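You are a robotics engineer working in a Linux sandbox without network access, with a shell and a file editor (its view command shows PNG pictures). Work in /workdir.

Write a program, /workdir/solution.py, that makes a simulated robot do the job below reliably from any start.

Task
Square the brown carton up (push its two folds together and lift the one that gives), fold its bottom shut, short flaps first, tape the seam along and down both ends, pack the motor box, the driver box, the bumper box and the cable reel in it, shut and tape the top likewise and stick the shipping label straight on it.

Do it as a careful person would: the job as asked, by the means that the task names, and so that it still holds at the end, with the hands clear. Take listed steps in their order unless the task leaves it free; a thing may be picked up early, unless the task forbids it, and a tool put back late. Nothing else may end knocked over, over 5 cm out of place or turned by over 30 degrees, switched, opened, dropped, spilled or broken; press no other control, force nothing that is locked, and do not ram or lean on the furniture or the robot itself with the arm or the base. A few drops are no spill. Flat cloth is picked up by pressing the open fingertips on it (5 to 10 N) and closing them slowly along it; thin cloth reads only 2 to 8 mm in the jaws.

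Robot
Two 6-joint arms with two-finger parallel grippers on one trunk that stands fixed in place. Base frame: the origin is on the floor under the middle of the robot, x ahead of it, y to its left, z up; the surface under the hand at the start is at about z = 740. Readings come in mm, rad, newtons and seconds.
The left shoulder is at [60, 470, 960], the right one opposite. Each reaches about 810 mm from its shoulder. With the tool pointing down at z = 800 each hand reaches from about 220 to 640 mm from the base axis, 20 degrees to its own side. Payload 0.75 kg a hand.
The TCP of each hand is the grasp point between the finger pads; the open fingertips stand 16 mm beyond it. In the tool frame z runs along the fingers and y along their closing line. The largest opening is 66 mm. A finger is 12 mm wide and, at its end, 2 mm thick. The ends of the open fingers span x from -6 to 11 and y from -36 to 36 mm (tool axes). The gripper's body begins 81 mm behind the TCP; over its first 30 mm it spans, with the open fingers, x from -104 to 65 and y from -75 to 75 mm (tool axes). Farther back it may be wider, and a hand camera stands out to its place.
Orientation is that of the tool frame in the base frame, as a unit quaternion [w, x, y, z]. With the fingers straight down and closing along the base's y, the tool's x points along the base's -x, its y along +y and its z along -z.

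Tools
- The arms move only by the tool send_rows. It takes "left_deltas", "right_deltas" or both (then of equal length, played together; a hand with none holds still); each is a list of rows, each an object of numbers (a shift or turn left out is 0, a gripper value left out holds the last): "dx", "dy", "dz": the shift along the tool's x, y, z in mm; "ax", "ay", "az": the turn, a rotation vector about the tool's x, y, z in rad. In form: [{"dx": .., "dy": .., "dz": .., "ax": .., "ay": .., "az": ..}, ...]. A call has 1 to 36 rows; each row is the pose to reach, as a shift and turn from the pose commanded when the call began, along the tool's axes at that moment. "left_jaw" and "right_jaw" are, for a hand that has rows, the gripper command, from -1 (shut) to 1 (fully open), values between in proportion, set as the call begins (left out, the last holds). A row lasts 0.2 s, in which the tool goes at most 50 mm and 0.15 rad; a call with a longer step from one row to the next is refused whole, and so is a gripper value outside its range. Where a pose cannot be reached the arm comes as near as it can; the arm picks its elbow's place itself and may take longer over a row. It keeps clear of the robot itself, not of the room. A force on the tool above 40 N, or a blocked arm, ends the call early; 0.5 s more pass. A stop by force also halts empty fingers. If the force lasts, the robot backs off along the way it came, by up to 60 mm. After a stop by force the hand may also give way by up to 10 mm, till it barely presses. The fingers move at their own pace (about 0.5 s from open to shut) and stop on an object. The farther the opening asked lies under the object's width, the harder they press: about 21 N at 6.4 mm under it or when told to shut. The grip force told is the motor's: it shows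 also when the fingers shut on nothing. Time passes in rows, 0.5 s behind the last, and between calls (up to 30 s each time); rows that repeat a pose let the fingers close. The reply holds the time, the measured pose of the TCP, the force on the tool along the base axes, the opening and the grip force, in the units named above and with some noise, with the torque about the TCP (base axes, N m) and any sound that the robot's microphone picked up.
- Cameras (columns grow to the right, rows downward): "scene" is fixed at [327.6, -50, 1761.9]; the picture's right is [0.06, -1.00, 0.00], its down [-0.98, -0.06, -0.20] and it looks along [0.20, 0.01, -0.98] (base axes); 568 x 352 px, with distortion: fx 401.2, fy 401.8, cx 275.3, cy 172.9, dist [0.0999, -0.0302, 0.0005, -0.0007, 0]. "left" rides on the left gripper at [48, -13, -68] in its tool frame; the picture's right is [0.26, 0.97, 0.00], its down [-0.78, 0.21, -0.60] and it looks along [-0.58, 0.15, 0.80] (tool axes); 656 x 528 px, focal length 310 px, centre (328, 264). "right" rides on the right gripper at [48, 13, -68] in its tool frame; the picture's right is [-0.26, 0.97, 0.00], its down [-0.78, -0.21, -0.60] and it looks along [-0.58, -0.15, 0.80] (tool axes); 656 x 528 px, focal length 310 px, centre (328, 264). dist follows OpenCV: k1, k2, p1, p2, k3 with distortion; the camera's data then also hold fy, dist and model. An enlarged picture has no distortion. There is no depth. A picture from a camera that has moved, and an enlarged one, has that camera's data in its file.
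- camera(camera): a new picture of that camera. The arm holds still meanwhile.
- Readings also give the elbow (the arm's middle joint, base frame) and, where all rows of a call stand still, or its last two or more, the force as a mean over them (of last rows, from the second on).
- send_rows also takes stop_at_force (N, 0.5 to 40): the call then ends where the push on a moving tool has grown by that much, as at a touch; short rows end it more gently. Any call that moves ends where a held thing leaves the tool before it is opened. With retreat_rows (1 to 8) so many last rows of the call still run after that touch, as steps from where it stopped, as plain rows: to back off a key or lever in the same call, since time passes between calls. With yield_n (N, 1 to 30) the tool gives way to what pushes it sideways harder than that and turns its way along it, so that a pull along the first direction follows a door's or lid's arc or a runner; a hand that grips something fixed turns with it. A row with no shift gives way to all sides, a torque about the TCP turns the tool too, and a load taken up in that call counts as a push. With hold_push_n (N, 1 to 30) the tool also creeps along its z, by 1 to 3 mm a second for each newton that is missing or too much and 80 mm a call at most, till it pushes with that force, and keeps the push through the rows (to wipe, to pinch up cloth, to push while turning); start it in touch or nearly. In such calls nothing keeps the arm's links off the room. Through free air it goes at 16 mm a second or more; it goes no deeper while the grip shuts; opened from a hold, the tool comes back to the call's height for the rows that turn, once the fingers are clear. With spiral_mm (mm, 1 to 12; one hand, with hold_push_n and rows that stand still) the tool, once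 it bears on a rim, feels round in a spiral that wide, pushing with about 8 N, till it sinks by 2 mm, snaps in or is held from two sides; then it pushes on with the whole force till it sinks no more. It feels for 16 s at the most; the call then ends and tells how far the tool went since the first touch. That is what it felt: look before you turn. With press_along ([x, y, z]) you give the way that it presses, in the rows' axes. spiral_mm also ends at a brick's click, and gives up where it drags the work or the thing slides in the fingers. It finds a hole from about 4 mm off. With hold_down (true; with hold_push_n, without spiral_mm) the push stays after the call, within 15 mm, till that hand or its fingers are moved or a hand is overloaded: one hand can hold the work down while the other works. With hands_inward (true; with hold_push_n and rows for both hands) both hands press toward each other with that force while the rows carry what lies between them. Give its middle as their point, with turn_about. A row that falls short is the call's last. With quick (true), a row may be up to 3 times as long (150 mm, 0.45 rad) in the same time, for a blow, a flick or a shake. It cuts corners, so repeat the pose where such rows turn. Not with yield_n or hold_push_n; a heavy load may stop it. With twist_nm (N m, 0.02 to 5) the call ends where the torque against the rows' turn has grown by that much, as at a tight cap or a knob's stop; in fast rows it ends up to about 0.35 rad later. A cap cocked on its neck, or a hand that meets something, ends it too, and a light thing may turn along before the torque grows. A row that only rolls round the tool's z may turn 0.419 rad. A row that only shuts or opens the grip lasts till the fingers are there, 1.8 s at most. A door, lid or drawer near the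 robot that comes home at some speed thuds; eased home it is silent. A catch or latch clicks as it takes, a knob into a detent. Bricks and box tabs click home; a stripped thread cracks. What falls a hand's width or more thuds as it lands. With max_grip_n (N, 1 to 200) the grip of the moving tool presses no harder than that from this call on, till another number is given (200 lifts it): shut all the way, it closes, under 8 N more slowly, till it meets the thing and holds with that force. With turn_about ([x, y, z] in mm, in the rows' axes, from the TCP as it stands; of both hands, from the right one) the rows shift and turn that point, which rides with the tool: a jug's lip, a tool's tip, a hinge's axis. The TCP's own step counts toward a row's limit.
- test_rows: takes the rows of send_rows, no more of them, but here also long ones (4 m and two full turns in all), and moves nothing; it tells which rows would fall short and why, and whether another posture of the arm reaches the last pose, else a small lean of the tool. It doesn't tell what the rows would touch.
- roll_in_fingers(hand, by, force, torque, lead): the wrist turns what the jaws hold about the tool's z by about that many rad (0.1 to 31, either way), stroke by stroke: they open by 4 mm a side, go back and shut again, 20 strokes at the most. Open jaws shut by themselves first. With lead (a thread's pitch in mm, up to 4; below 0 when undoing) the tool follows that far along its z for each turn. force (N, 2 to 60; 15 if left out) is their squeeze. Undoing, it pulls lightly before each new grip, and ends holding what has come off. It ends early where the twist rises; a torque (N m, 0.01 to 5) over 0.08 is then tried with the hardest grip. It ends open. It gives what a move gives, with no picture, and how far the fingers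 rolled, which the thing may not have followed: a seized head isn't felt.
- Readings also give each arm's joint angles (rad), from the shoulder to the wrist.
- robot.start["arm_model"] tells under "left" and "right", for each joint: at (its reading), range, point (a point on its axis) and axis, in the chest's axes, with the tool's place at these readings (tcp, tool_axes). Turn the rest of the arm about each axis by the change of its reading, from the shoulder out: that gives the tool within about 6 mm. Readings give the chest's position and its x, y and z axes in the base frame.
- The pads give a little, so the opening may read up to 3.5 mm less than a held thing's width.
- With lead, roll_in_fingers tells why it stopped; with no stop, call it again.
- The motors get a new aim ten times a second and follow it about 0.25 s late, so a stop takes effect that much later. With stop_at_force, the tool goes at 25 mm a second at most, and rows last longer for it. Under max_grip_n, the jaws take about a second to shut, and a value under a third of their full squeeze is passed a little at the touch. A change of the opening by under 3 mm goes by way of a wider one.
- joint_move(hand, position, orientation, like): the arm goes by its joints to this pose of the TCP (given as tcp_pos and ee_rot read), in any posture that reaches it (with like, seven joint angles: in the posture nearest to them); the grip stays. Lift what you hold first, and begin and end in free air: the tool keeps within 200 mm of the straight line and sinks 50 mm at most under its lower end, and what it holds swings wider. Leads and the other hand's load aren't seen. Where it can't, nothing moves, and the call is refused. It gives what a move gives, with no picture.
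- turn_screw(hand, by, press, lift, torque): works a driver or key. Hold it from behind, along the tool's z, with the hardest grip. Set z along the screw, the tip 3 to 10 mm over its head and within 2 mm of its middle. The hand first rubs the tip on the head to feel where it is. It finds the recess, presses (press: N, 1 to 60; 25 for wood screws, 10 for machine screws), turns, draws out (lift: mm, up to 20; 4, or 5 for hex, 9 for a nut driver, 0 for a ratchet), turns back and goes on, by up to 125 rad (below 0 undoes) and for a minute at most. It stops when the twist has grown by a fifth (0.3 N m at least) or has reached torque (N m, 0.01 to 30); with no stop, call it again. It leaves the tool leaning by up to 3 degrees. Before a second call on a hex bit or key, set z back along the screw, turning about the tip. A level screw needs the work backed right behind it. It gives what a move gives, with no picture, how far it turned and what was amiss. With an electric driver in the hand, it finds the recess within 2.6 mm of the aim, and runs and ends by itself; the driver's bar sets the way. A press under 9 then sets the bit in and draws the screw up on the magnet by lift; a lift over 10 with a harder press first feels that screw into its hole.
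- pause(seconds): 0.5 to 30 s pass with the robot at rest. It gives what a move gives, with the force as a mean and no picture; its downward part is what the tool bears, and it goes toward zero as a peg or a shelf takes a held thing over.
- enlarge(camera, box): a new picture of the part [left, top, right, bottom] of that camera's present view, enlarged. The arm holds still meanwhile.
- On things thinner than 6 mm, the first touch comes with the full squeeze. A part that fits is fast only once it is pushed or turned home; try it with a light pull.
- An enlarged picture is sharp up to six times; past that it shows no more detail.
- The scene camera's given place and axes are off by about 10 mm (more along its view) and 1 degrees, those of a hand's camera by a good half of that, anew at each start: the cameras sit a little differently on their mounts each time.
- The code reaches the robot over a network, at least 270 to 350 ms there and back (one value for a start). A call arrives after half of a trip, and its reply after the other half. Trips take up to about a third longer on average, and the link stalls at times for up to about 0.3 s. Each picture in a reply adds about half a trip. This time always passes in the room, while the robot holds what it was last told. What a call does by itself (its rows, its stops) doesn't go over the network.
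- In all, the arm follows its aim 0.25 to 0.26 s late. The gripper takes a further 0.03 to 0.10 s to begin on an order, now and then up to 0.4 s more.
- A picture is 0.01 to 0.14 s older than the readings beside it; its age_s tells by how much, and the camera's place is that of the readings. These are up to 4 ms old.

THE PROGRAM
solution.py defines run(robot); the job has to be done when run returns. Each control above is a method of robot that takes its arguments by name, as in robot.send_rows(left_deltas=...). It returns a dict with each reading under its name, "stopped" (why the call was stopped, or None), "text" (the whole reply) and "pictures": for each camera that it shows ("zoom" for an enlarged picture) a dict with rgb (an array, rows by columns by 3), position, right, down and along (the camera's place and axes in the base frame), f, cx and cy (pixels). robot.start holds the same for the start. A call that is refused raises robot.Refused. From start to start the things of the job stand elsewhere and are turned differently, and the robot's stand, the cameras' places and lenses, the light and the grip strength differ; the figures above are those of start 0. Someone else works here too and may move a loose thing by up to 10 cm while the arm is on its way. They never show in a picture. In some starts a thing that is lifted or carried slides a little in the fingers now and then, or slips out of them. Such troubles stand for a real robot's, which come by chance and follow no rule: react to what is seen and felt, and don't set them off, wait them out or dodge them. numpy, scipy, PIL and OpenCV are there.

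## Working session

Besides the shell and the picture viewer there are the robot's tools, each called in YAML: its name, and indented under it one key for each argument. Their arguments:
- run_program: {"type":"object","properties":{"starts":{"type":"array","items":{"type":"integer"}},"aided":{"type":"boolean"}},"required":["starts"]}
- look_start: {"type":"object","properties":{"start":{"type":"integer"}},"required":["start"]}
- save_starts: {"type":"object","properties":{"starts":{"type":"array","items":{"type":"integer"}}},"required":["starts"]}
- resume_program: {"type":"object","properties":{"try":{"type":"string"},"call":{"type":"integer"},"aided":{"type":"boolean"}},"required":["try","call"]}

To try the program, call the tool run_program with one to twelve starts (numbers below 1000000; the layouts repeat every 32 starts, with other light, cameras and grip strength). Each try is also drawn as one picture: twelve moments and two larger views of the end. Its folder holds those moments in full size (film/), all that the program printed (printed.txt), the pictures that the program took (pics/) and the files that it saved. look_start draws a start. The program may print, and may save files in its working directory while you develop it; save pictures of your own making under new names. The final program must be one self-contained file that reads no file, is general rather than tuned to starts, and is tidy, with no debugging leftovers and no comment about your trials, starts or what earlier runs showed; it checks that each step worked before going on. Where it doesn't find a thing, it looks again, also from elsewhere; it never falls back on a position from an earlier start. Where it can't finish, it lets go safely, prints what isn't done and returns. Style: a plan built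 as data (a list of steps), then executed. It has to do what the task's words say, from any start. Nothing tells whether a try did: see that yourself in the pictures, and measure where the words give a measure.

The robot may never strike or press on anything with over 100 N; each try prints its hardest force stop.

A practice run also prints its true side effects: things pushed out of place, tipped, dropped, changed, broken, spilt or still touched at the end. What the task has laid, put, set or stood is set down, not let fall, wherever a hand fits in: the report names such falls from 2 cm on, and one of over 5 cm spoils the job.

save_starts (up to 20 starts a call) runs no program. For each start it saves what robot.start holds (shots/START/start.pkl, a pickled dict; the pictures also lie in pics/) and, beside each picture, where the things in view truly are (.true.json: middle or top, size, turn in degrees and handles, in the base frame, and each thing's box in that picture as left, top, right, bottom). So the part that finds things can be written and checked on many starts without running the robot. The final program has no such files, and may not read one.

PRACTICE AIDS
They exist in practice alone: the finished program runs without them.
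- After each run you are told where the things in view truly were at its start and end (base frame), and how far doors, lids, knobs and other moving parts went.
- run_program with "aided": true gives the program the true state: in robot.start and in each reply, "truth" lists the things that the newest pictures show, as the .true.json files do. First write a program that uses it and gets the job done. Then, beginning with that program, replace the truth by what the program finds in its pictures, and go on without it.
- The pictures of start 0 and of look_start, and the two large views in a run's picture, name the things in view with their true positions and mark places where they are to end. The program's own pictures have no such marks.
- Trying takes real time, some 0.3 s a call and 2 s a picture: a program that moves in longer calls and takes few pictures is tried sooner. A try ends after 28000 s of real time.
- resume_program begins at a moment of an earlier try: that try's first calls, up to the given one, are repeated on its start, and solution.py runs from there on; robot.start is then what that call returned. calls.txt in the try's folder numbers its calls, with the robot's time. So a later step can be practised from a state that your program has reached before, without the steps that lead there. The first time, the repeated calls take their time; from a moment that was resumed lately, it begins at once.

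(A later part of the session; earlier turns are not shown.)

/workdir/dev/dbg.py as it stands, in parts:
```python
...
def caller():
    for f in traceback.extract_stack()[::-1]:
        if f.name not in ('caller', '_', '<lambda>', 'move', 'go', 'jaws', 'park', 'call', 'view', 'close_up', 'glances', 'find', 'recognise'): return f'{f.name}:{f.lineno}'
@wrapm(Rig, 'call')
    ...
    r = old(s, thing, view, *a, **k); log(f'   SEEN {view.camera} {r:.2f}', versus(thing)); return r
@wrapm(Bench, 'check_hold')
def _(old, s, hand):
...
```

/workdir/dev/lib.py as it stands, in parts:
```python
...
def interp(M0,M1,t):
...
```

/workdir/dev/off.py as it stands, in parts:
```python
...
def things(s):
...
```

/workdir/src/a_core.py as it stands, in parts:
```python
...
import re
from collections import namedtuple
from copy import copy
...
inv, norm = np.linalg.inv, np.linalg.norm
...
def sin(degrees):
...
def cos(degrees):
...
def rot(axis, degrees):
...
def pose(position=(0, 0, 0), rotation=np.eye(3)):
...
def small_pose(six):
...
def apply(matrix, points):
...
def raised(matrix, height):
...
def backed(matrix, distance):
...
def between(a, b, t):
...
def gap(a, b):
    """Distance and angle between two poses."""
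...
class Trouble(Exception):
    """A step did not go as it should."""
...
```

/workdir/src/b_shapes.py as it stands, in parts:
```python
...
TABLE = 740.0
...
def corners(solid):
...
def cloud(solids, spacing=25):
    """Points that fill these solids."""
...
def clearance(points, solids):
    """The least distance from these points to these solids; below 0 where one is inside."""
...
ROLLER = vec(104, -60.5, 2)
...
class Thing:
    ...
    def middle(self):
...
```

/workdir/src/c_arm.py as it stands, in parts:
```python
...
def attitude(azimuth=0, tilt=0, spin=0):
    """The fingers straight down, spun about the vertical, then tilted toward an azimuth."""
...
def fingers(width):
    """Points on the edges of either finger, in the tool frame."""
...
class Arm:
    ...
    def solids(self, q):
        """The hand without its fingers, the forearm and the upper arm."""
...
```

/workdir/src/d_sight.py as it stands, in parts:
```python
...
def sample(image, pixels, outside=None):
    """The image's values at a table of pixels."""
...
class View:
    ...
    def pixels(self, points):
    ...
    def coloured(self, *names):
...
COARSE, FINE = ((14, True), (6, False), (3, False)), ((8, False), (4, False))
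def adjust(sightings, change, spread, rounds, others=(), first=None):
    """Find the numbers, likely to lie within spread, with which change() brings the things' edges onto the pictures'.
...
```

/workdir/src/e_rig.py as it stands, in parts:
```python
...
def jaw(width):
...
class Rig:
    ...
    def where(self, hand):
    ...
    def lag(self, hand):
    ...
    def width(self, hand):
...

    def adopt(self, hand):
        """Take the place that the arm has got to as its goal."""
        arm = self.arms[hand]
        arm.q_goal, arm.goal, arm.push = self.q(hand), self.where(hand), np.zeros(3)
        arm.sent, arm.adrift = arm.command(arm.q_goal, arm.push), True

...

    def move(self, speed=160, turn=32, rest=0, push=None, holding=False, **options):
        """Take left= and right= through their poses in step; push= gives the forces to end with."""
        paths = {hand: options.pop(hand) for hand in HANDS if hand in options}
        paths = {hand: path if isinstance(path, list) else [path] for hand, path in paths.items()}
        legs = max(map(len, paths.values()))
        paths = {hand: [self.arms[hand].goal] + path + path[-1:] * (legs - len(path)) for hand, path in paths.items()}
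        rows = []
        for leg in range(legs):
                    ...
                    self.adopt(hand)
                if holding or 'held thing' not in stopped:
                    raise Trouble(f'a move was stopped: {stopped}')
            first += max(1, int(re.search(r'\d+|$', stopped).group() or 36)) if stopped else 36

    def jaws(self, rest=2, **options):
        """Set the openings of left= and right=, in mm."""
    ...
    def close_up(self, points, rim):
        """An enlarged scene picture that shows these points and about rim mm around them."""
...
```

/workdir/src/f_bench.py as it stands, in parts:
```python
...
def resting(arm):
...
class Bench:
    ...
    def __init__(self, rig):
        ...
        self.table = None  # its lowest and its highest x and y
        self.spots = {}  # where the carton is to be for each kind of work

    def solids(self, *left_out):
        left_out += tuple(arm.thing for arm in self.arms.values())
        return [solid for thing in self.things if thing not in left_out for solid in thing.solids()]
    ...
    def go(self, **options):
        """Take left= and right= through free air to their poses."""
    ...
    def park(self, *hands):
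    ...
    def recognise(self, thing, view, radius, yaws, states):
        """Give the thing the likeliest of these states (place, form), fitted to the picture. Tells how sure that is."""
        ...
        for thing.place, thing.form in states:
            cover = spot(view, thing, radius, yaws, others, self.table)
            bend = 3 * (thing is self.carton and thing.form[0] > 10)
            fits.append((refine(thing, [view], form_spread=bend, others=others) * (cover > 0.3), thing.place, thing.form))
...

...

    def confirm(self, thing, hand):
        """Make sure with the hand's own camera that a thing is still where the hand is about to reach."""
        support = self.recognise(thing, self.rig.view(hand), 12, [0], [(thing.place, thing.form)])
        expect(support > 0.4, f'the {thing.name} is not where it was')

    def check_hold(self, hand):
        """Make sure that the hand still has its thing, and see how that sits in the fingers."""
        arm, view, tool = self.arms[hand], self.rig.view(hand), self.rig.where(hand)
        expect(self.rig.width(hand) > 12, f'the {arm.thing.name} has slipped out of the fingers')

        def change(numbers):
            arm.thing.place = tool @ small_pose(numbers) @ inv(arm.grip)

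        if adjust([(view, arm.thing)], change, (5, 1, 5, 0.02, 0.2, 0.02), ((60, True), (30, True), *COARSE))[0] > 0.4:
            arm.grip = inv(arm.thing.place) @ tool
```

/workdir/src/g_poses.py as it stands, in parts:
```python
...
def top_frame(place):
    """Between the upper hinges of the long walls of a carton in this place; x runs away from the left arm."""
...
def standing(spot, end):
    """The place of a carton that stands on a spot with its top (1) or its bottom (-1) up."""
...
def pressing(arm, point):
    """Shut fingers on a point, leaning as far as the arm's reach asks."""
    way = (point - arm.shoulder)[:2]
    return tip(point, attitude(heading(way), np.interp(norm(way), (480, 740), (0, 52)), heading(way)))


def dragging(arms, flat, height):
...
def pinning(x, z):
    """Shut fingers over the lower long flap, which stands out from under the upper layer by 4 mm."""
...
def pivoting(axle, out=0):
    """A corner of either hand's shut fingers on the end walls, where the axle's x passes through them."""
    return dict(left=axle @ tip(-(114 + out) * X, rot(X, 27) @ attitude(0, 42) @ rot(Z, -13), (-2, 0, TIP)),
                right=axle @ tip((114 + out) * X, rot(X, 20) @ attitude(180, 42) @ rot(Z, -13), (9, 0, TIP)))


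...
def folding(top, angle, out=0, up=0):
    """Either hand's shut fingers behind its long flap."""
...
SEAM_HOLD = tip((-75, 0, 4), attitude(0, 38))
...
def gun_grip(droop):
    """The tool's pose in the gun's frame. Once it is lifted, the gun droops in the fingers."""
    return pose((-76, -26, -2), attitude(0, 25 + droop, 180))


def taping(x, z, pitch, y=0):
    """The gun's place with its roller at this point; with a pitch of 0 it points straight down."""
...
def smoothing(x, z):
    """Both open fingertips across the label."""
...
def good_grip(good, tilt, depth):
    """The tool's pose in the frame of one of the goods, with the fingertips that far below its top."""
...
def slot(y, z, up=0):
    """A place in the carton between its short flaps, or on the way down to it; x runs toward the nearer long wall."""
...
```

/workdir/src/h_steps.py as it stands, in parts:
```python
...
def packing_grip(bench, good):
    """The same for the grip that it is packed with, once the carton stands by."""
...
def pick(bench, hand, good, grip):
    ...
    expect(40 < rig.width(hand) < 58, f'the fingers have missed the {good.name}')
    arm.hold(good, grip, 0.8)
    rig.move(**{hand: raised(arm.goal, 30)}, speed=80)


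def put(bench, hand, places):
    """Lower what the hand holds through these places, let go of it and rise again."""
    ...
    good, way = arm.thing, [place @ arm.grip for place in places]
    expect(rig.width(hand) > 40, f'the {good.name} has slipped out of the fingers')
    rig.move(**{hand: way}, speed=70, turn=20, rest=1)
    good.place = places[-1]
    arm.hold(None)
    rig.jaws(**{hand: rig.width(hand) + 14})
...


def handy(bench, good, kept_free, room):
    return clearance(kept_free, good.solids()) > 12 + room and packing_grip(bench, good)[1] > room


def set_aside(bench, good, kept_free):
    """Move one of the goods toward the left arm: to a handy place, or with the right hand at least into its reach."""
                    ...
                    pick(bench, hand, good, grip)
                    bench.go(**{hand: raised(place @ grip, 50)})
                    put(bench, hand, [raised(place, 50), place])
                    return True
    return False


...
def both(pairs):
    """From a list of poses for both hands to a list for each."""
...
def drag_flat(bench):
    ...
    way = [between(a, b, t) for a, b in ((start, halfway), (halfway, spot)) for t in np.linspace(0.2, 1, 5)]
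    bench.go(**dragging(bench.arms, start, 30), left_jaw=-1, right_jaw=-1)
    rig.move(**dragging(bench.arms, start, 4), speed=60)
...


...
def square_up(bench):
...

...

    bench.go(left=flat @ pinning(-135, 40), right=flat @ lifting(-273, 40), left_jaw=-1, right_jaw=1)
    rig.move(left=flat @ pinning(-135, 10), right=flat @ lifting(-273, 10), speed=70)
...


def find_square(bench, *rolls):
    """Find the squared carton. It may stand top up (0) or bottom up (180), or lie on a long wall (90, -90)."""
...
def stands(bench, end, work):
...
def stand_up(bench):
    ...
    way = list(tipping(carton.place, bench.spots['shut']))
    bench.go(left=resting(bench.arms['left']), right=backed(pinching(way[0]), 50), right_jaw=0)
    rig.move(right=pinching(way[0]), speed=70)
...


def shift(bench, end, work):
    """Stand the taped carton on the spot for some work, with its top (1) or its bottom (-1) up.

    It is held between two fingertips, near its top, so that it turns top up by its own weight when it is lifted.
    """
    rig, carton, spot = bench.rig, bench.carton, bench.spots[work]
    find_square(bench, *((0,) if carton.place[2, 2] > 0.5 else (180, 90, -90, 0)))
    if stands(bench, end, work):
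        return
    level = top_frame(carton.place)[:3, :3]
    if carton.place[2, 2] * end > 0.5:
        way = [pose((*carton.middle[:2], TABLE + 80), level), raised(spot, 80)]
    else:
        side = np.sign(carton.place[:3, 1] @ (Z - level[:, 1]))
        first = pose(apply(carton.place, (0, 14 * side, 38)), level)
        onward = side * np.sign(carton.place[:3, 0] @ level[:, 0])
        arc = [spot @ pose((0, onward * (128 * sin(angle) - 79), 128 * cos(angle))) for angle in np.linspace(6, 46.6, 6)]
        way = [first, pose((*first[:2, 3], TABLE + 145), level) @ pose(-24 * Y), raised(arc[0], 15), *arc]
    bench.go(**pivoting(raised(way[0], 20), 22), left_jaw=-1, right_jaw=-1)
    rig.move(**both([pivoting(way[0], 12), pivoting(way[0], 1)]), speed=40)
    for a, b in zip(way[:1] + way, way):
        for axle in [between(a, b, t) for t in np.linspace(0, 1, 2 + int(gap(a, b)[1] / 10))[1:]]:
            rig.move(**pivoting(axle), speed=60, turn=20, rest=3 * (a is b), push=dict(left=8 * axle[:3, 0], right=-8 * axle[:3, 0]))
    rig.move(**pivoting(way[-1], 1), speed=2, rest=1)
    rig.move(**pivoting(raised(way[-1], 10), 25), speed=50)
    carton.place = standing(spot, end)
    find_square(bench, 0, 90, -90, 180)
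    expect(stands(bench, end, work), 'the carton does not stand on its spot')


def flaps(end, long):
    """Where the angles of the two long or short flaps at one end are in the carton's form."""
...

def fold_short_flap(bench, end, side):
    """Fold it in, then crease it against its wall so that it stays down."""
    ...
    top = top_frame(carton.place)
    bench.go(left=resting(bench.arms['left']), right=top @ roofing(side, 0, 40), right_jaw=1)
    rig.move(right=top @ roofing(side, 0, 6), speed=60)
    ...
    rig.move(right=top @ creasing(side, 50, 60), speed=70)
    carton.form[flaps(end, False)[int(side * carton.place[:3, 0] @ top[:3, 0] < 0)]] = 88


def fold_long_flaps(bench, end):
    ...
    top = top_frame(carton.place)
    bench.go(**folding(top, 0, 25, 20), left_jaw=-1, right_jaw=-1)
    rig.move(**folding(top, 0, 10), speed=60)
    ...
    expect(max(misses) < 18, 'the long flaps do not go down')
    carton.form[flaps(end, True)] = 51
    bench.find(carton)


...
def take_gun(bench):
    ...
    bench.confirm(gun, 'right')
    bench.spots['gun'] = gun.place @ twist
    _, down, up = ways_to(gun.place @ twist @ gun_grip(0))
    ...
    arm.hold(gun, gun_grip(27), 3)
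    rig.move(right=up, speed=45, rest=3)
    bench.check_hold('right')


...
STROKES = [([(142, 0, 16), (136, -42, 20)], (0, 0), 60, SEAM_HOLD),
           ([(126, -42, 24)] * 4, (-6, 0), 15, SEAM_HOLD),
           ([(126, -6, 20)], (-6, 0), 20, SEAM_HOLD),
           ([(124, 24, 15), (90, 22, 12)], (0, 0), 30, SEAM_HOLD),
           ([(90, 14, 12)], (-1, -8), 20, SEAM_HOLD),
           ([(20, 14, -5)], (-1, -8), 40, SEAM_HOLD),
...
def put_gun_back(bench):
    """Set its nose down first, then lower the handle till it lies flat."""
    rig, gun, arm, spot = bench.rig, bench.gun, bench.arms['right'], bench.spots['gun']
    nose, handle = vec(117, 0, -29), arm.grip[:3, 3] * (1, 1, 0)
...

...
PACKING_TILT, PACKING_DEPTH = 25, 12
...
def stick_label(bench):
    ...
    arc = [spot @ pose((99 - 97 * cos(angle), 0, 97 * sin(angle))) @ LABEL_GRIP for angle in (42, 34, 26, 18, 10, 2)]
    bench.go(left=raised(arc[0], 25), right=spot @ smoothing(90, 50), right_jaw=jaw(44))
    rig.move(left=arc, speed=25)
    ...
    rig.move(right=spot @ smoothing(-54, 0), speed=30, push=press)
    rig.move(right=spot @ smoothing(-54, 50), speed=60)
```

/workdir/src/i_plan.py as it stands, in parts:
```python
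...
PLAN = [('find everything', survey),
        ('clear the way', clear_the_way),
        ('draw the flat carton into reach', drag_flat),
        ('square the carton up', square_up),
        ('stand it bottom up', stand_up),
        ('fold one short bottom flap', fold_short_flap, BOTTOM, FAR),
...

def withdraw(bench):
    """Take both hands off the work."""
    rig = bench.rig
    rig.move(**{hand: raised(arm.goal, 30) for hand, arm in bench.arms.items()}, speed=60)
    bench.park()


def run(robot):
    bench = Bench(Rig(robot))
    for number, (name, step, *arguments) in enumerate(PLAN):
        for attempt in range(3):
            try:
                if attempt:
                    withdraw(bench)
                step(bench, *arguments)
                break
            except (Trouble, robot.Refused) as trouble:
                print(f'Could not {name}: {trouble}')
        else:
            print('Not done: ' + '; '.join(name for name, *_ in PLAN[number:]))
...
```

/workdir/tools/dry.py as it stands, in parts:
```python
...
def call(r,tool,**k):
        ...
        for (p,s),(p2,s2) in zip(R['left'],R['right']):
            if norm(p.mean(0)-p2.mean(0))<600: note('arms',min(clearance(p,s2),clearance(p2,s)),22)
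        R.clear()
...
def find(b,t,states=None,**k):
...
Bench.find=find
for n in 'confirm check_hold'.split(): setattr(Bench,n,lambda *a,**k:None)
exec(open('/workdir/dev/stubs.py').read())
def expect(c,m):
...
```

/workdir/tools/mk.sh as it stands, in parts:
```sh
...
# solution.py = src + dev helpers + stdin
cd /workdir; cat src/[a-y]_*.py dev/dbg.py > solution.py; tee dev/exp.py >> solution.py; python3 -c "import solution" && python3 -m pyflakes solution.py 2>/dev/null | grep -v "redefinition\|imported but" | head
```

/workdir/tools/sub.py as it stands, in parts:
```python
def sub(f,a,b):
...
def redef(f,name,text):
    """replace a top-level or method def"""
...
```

```bash
cd /workdir; python3 - <<'P'
exec(open('tools/sub.py').read())
sub('g',"np.interp(norm(way), (480, 740), (0, 52))","np.interp(norm(way), (480, 680), (0, 41))")
sub('g','''"""Shut fingers on a point, leaning as far as the arm's reach asks."""''','''"""Shut fingers on a point, leaning as far as the arm's reach asks. Only the very ends of the fingers have grip."""''')
sub('g',"rot(X, 27) @ attitude(0, 42)","rot(X, 27) @ attitude(0, 54)")
sub('g',"rot(X, 20) @ attitude(180, 42)","rot(X, 40) @ attitude(180, 54)")
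sub('g',"pose((-76, -26, -2), attitude(0, 25 + droop, 180))","pose((-76 + droop / 16, -26, -2 - droop / 9), attitude(0, 25 + droop, 180))")
sub('e',"push=None, holding=False, **options","push=None, **options")
sub('e',"""                if holding or 'held thing' not in stopped:
                    raise Trouble(f'a move was stopped: {stopped}')
""","""                expect('held thing' in stopped and not any(map(self.lost, paths)), f'a move was stopped: {stopped}')
""")
sub('e',"""    def adopt(self, hand):""","""    def lost(self, hand):
        return self.arms[hand].weight > 0 and self.width(hand) < 12

    def adopt(self, hand):""")
sub('f',"""        self.spots = {}  # where the carton is to be for each kind of work
""","""        self.spots = {}  # where the carton is to be for each kind of work
        self.homes = {}  # where each hand took what it holds
        self.rips = Counter()  # how often tape was heard to unwind on each end wall
""")
sub('a',"import namedtuple","import Counter, namedtuple")
sub('f',"""            cover = spot(view, thing, radius, yaws, others, self.table)
""","""            higher = [solid for solid in others if corners(solid)[:, 2].max() > thing.middle[2]]
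            cover = spot(view, thing, radius, yaws, higher, self.table)
""")
redef('f','confirm','''
    def confirm(self, thing, hand):
        """Make sure with the hand's own camera that a thing is where it should be, and see where exactly."""
        support = self.recognise(thing, self.rig.view(hand), 12, [0], [(thing.place, thing.form)])
        expect(support > 0.4, f'the {thing.name} is not where it should be')

    def approach(self, **options):
        """Go to the carton, and make sure that it has not been moved meanwhile."""
        self.go(**options)
        carton, state = self.carton, (self.carton.place, self.carton.form)
        support = self.recognise(carton, self.close_up(carton), 20, [0], [state])
        expect(support > 0.4 and np.all(np.less(gap(carton.place, state[0]), (6, 3))), 'the carton has been moved')
        carton.place, carton.form = state
''')
redef('f','check_hold','''
    def check_hold(self, hand):
        """Make sure that the hand still has its thing, and see how that sits in the fingers."""
        arm, view, tool = self.arms[hand], self.rig.view(hand), self.rig.where(hand)
        expect(not self.rig.lost(hand), f'the {arm.thing.name} has slipped out of the fingers')

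        def change(numbers):
            arm.thing.place = tool @ small_pose(numbers) @ inv(arm.grip)

        fits = [(0.5, arm.grip)]
        for rounds in (((12, False), *FINE), ((25, False), (12, False), *FINE), ((60, True), (30, True), *COARSE)):
            change(np.zeros(6))
            support, = adjust([(view, arm.thing)], change, (5, 1, 5, 0.02, 0.2, 0.02), rounds)
            fits.append((support, inv(arm.thing.place) @ tool))
        arm.grip = max(fits, key=lambda fit: fit[0])[1]
''')
sub('h',"""    arm.hold(good, grip, 0.8)
""","""    arm.hold(good, grip, 0.8)
    bench.homes[hand] = good.place
""")
sub('h',"""    expect(rig.width(hand) > 40, f'the {good.name} has slipped out of the fingers')
    rig.move(**{hand: way}, speed=70, turn=20, rest=1)
""","""    rig.move(**{hand: way}, speed=70, turn=20, rest=1)
    expect(not rig.lost(hand), f'the {good.name} has slipped out of the fingers')
""")
sub('h',"""def handy(bench""","""def set_down(bench, hand, place):
    bench.go(**{hand: raised(place @ bench.arms[hand].grip, 50)}, rest=1)
    bench.check_hold(hand)
    put(bench, hand, [raised(place, 50), place])


def handy(bench""")
sub('h',"""                    bench.go(**{hand: raised(place @ grip, 50)})
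                    put(bench, hand, [raised(place, 50), place])
""","""                    set_down(bench, hand, place)
""")
sub('h',"bench.go(**dragging(","bench.approach(**dragging(")
sub('h',"bench.go(left=flat @ pinning(","bench.approach(left=flat @ pinning(")
sub('h',"bench.go(left=resting(bench.arms['left']), right=backed(","bench.approach(left=resting(bench.arms['left']), right=backed(")
sub('h',"bench.go(left=resting(bench.arms['left']), right=top @ roofing","bench.approach(left=resting(bench.arms['left']), right=top @ roofing")
sub('h',"bench.go(**folding(","bench.approach(**folding(")
redef('h','shift','''
def shift(bench, end, work):
    """Stand the taped carton on the spot for some work, with its top (1) or its bottom (-1) up.

    It is held between two fingertips, near its top, so that it turns top up by its own weight when it is lifted.
    """
    rig, carton, spot = bench.rig, bench.carton, bench.spots[work]
    find_square(bench, *((0,) if carton.place[2, 2] > 0.5 else (180, 90, -90, 0)))
    if stands(bench, end, work):
        return
    level = top_frame(carton.place)[:3, :3]
    if carton.place[2, 2] * end > 0.5:
        way = [pose((*carton.middle[:2], TABLE + 80), level), raised(spot, 80)]
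    else:
        side = np.sign(carton.place[:3, 1] @ (Z - level[:, 1]))
        first = pose(apply(carton.place, (0, 18 * side, 37)), level)
        onward = side * np.sign(carton.place[:3, 0] @ level[:, 0])
        arc = [spot @ pose((0, onward * (130 * sin(angle) - 79), 130 * cos(angle))) for angle in np.linspace(6, 48, 6)]
        way = [first, pose((*first[:2, 3], TABLE + 147), level) @ pose(-24 * Y), raised(arc[0], 15), *arc]
    bench.approach(**pivoting(raised(way[0], 20), 22), left_jaw=-1, right_jaw=-1)
    rig.move(**both([pivoting(way[0], 12), pivoting(way[0], 1)]), speed=40)
    for a, b in zip(way[:1] + way, way):
        for axle in [between(a, b, t) for t in np.linspace(0, 1, 2 + int(gap(a, b)[1] / 10))[1:]]:
            rig.move(**pivoting(axle), speed=50, turn=20, rest=3 * (a is b), push=dict(left=8 * axle[:3, 0], right=-8 * axle[:3, 0]))
    rig.move(**pivoting(way[-1], 1), speed=2, rest=1)
    rig.move(**pivoting(raised(way[-1], 10), 25), speed=50)
    carton.place = standing(spot, end)
    find_square(bench, 0, 90, -90, 180)
    expect(stands(bench, end, work), 'the carton does not stand on its spot')
''')
sub('h',"""    carton.form[flaps(end, False)[int(side * carton.place[:3, 0] @ top[:3, 0] < 0)]] = 88
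""","""    flap = flaps(end, False)[int(side * carton.place[:3, 0] @ top[:3, 0] < 0)]
    expect(find_folded(bench, flap, (88, 50, 0)) > 75, 'the short flap does not stay down')
""")
sub('h',"""def fold_short_flap(bench""","""def find_folded(bench, which, angles):
    \"\"\"Find the carton, and how far some of its flaps stand.\"\"\"
    carton = bench.carton
    bench.find(carton, [(carton.place, np.where(np.isin(range(9), which), angle, carton.form)) for angle in angles])
    return carton.form[which]


def fold_short_flap(bench""")
sub('h',"""    carton.form[flaps(end, True)] = 51
    bench.find(carton)
""","""    expect(min(find_folded(bench, flaps(end, True), (51, 30))) > 42, 'the long flaps spring back too far')
""")
sub('h',"bench.spots['gun'] = gun.place @ twist","bench.homes['right'] = gun.place @ twist")
sub('h',"bench.arms['right'], bench.spots['gun']","bench.arms['right'], bench.homes['right']")
sub('h',"""    rig.move(right=up, speed=45, rest=3)
    bench.check_hold('right')
""","""    rig.move(right=up, speed=45, rest=3)
    expect(not rig.lost('right'), 'the tape gun has slipped out of the fingers')
""")
redef('h','tape','''
def lay_tape(bench, end, aside):
    """Roll tape up the far wall, along the seam and down the near wall, while the left hand holds the flaps shut."""
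    rig, carton, arm = bench.rig, bench.carton, bench.arms['right']
    bench.find(carton)
    top, hold = top_frame(carton.place), SEAM_HOLD
    bench.approach(left=raised(top @ hold, 70), right=top @ taping(140, 45, 10, -70) @ arm.grip, left_jaw=1)
    rig.move(left=raised(top @ hold, 36), speed=45)
    rig.move(left=raised(top @ hold, 16), speed=25, push=dict(left=-9 * Z))
    rig.move(left=top @ hold, left_jaw=jaw(44), speed=20, push=dict(left=-15 * Z))
    expect(min(find_folded(bench, flaps(end, True), (90, 51))) > 75 and rig.lag('left')[2] < 8, 'the flaps do not shut')
    carton.form[flaps(end, True) + flaps(end, False)] = 90
    bench.check_hold('right')
    top, arm.contact, trim = top_frame(carton.place), apply(inv(arm.grip), ROLLER), aside
    for way, (along, down), speed, next_hold in STROKES:
        if next_hold is not hold:
            rig.move(left=[raised(top @ hold, 25), raised(top @ next_hold, 25)], left_jaw=jaw(20), speed=80)
            rig.move(left=top @ next_hold, speed=30, push=dict(left=-12 * Z))
            hold = next_hold
        rig.move(right=[top @ taping(*place, trim) @ arm.grip for place in way], left=top @ hold, speed=speed,
                 push=dict(right=top[:3, :3] @ (along, 0, down), left=top[:3, :3] @ (-along / 2, 0, -14)))
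        trim = np.clip(trim + 0.6 * (aside - apply(inv(top) @ rig.where('right'), arm.contact)[1]), aside - 8, aside + 8)
        if not down:
            bench.rips[end, np.sign(way[0][0])] += str(rig.reading.get('heard')).count('rip')
    arm.contact = np.zeros(3)
    rig.move(left=raised(top @ pose(40 * Y) @ hold, 50), speed=60)
    bench.go(left=resting(bench.arms['left']), right=raised(bench.homes['right'] @ gun_grip(0), 150))


def tape(bench, end):
    """Go over the seam till it is seen to be covered, and tape was heard to unwind all the way down both ends."""
    if bench.arms['right'].thing is None:
        take_gun(bench)
    for aside in (5, 13, -3):
        lay_tape(bench, end, aside)
        view = bench.find(bench.carton)
        seam = apply(top_frame(bench.carton.place), np.linspace((-104, 0, 2), (104, 0, 2), 27))
        covered = sample(view.coloured('orange'), view.pixels(seam)[None]).min() > 0.5
        heard = min(bench.rips[end, side] for side in (-1, 1))
        if covered and heard >= 3:
            break
    expect(covered and heard >= 2, 'the tape has gaps')
''')
redef('h','pack','''
def packed(bench, good):
    return np.all(np.abs(apply(inv(bench.carton.place), good.middle)) < (105, 70, 45))


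def pack(bench, name, y, floor):
    """Set one of the goods into the carton, at y across it and that high above its bottom."""
    good = bench.goods[name]
    shift(bench, 1, 'pack')
    bench.find(good)
    if not packed(bench, good):
        grip, room = packing_grip(bench, good)
        if room < 0:
            set_aside(bench, good, cloud(bench.carton.solids()))
            raise Trouble(f'the {name} lay where the left hand could not take it')
        top, turn = top_frame(bench.carton.place), good_grip(good, PACKING_TILT, PACKING_DEPTH) @ inv(grip)
        places = [top @ slot(y, floor + good.form[2] / 2, up) @ turn
                  for up in (185 - floor, 140 - floor, 95 - floor, 1 if floor else 12)]
        bench.park('right')
        pick(bench, 'left', good, grip)
        bench.approach(left=places[0] @ grip)
        bench.check_hold('left')
        put(bench, 'left', places)
        bench.park('left')
        bench.find(good)
        expect(packed(bench, good), f'the {name} is not in the carton')
    bench.things.remove(good)
''')
sub('h',"bench.go(left=raised(arc[0], 25), right=spot","bench.approach(left=raised(arc[0], 25), right=spot")
sub('h',"""    rig.move(right=spot @ smoothing(-54, 50), speed=60)
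""","""    rig.move(right=spot @ smoothing(-54, 50), speed=60)
    bench.park()
    bench.label.place = spot
    bench.find(bench.label)
    expect(np.all(np.less(gap(bench.label.place, spot), (25, 8))), 'the label is not straight')
""")
redef('i','withdraw','''
def withdraw(bench):
    """Take both hands off the work, and put what they hold back where it came from."""
    rig = bench.rig
    for hand, arm in bench.arms.items():
        arm.contact = np.zeros(3)
        if rig.lost(hand):
            arm.thing.place = pose((*arm.goal[:2, 3], bench.homes[hand][2, 3]), bench.homes[hand][:3, :3])
            arm.hold(None)
        if arm.thing is None:
            rig.jaws(**{hand: rig.width(hand) + 25})
    rig.move(**{hand: raised(backed(arm.goal, 20), 25) for hand, arm in bench.arms.items()}, speed=60)
    for hand, arm in bench.arms.items():
        if arm.thing is bench.gun:
            put_gun_back(bench)
        elif arm.thing in bench.goods.values():
            set_down(bench, hand, bench.homes[hand])
        bench.park(hand)
''')
sub('dev/dbg.py',"'glances', 'find', 'recognise'","'glances', 'find', 'recognise', 'approach'")
sub('tools/dry.py',"for n in 'confirm check_hold'","Bench.approach=lambda b,**k:b.go(**k)\nfor n in 'confirm check_hold'")
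open('dev/stubs.py','w').write("""OKAY=()
PLAN[9]=('tape',lay_tape,-1,5); PLAN[20]=('tape',lay_tape,1,5)
""")
P
nproc; (for g in "0 1 2 3" "4 5 6 7" "8 9 10 11" "12 13 14 15"; do python3 tools/dry.py $g & done; wait) 2>&1 | cut -c1-420
```

```text
2
8 t=725 n=230 arms@lay_tape:378 22
4 t=731 n=227 arms@lay_tape:378 22; limit l3@shift:261 -0.057; jump l[3.1 0.5 2.8]@shift:261 -6.2; limit l5@shift:263 0.0024; jump l[ 2.5  0.6 -3.1]@pick:77 -6.2; limit l5@pick:77 -0.054; TROUBLE the driver box lay where the left hand could not take it@pack the driver box pack:436 0
12 t=808 n=254 arms@lay_tape:378 22
0 t=820 n=255 arms@lay_tape:378 22; limit l3@shift:261 -0.081; jump l[3.1 0.6 2.8]@shift:261 -6.2; limit l3@shift:262 -0.08; limit l3@shift:263 -0.065; limit l3@pick:77 -0.023; jump l[ 1.9  0.  -2.3]@pick:77 -5.3; jump l[ 0.2  0.1 -0.6]@pick:77 -1.7
1 t=738 n=234 arms@lay_tape:378 22
13 t=778 n=245 arms@lay_tape:378 22; limit l3@shift:261 -0.051; limit l3@shift:262 -0.052; limit l3@shift:263 -0.084; jump l[3.1 0.7 2.8]@shift:263 -6.3; limit l3@pick:77 -0.083; jump l[ 0.5  0.  -0.8]@pick:77 -3.6
5 t=802 n=253 arms@lay_tape:378 22; limit l3@shift:261 -0.036; limit l3@shift:262 -0.038; limit l3@shift:263 -0.076; limit l3@pick:77 -0.069
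9 t=1027 n=324 EXPECT goods are left in the way@clear_the_way:143 0; arms@lay_tape:378 22; TROUBLE the bumper box lay where the left hand could not take it@pack the bumper box pack:436 0
2 t=793 n=248 arms@lay_tape:378 22; limit l3@shift:261 -0.075; jump l[3.1 0.6 2.8]@shift:261 -6.2; limit l5@pick:77 -0.0065; jump l[ 2.6  0.3 -3.1]@pick:77 -6.1; l.wrist-carton5@take_label:458 -0.17; l.wrist-carton5@take_label:459 -0.17
6 t=792 n=248 plat r@take_gun:331 -16; plat r@take_gun:332 -16; arms@lay_tape:378 22; plat r@put_gun_back:411 -14; plat r@put_gun_back:413 -14; plat r@put_gun_back:414 -11; limit l3@shift:261 -0.084; jump l[3.1 0.5 2.9]@shift:261 -6.2; limit l5@shift:263 0.012; jump l[ 2.4  0.6 -3.1]@pick:77 -6.1; limit l5@pick:77 -0.024; TROUBLE the bumper box lay where the left hand could not take it@pack the bumper box pack:436 0
10 t=791 n=246 arms@lay_tape:378 22
14 t=1060 n=337 arms@lay_tape:378 22; limit l3@shift:263 -0.0029; limit l3@pick:77 0.015; TROUBLE the bumper box lay where the left hand could not take it@pack the bumper box pack:436 0
3 t=784 n=243 l.fing-feeder0@set_down:100 0.29; arms@lay_tape:378 22
7 t=780 n=244 arms@lay_tape:378 22
11 t=716 n=224 EXPECT goods are left in the way@clear_the_way:143 0; arms@lay_tape:378 22; TROUBLE the cable reel lay where the left hand could not take it@pack the cable reel pack:436 0
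15 t=809 n=256 arms@lay_tape:378 22
```

```bash
cd /workdir; python3 - <<'P'
exec(open('tools/sub.py').read())
sub('g',"rot(X, 27) @ attitude(0, 54)","rot(X, 48) @ attitude(0, 53)")
sub('tools/dry.py',"clearance(p2,s)),22)","clearance(p2,s)),18)")
P
time (for g in "$(seq 0 15)" "$(seq 16 31)"; do python3 tools/dry.py $g & done; wait) 2>&1 | sort -n | grep '@' | cut -c1-330
```

```text
0 t=1048 n=329 EXPECT goods are left in the way@clear_the_way:143 0; limit l3@shift:263 -0.017; limit l3@pick:77 -0.0067
1 t=739 n=234 plat l@shift:257 -11; plat l@shift:258 -8.9
2 t=795 n=250 plat l@shift:257 -11; plat l@shift:258 -8.9; limit l3@shift:261 -0.074; jump l[3.1 0.9 2.4]@shift:261 -6.3; limit l3@shift:262 -0.046; limit l3@shift:263 -0.025; jump l[ 1.4  0.1 -2.2]@pick:77 -5.1; l.rail-carton6@take_label:457 -0.3; l.rail-carton6@take_label:458 -2; l.rail-carton3@take_label:458 -2; l.rail-carton
3 t=787 n=246 l.fing-feeder0@set_down:100 0.29; plat l@shift:257 -12; plat l@shift:258 -12
4 t=739 n=228 limit l3@shift:261 -0.053; limit l3@shift:262 -0.056; limit l3@shift:263 -0.084; jump l[3.1 0.9 2.4]@shift:263 -6.3; limit l3@pick:77 -0.062; TROUBLE the driver box lay where the left hand could not take it@pack the driver box pack:436 0
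5 t=804 n=255 plat l@shift:257 -12; plat l@shift:258 -15
6 t=797 n=251 plat r@take_gun:331 -16; plat r@take_gun:332 -16; plat r@put_gun_back:411 -14; plat r@put_gun_back:413 -14; plat r@put_gun_back:414 -11; plat l@shift:257 -12; plat l@shift:258 -12; limit l3@shift:261 -0.086; jump l[3.1 0.9 2.4]@shift:261 -6.2; limit l5@pick:77 -0.00049; jump l[ 2.   0.3 -2.8]@pick:77 -5.9; TROUBLE 
7 t=782 n=246 plat l@shift:257 -12; plat l@shift:258 -15
9 t=1029 n=327 EXPECT goods are left in the way@clear_the_way:143 0; plat l@shift:257 -11; plat l@shift:258 -8.9; TROUBLE the bumper box lay where the left hand could not take it@pack the bumper box pack:436 0
10 t=790 n=247 plat l@shift:257 -11; plat l@shift:258 -8.9
11 t=714 n=223 EXPECT goods are left in the way@clear_the_way:143 0; plat l@shift:257 -11; plat l@shift:258 -8.9; TROUBLE the cable reel lay where the left hand could not take it@pack the cable reel pack:436 0
12 t=807 n=255 plat l@shift:257 -11; plat l@shift:258 -8.9
14 t=1029 n=327 EXPECT goods are left in the way@clear_the_way:143 0; plat l@shift:257 -11; plat l@shift:258 -8.9; TROUBLE the bumper box lay where the left hand could not take it@pack the bumper box pack:436 0
15 t=809 n=256 plat l@shift:257 -11; plat l@shift:258 -8.9
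16 t=764 n=237 plat l@shift:257 -11; plat l@shift:258 -8.9
17 t=772 n=243 plat l@shift:257 -11; plat l@shift:258 -8.9
18 t=755 n=237 plat l@shift:257 -15; plat l@shift:258 -22; plat l@shift:261 -15; plat l@shift:263 -14; plat l@fold_short_flap:289 -11
20 t=799 n=253 plat l@shift:257 -12; plat l@shift:258 -12
21 t=751 n=234 EXPECT goods are left in the way@clear_the_way:143 0; plat l@shift:257 -11; plat l@shift:258 -8.9; TROUBLE the bumper box lay where the left hand could not take it@pack the bumper box pack:436 0
23 t=818 n=256 plat l@shift:257 -11; plat l@shift:258 -8.9
24 t=805 n=256 plat l@shift:257 -11; plat l@shift:258 -8.9
25 t=819 n=253 plat l@shift:257 -11; plat l@shift:258 -8.9
26 t=771 n=244 l.fing-feeder0@pick:84 0.27; plat l@shift:257 -11; plat l@shift:258 -8.9
27 t=777 n=246 plat l@shift:257 -11; plat l@shift:258 -8.9
28 t=799 n=255 plat l@shift:257 -11; plat l@shift:258 -8.9
29 t=750 n=236 plat l@shift:257 -11; plat l@shift:258 -8.9
30 t=863 n=273 plat l@shift:257 -11; plat l@shift:258 -8.9
31 t=778 n=248 l.fing-feeder0@pick:84 0.27; plat l@shift:257 -11; plat l@shift:258 -8.9; l.wrist-carton5@take_label:458 1.6; l.wrist-carton5@take_label:459 1.6
real	5m11.674s
user	9m45.413s
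sys	0m1.692s
```

```bash
cd /workdir && ls && wc -l src/*.py
```

```text
__pycache__
dev
pics
runs
shots
solution.py
src
start0
tools
v
  112 src/a_core.py
  134 src/b_shapes.py
  156 src/c_arm.py
  251 src/d_sight.py
  136 src/e_rig.py
  148 src/f_bench.py
  207 src/g_poses.py
  484 src/h_steps.py
   66 src/i_plan.py
 1694 total
```

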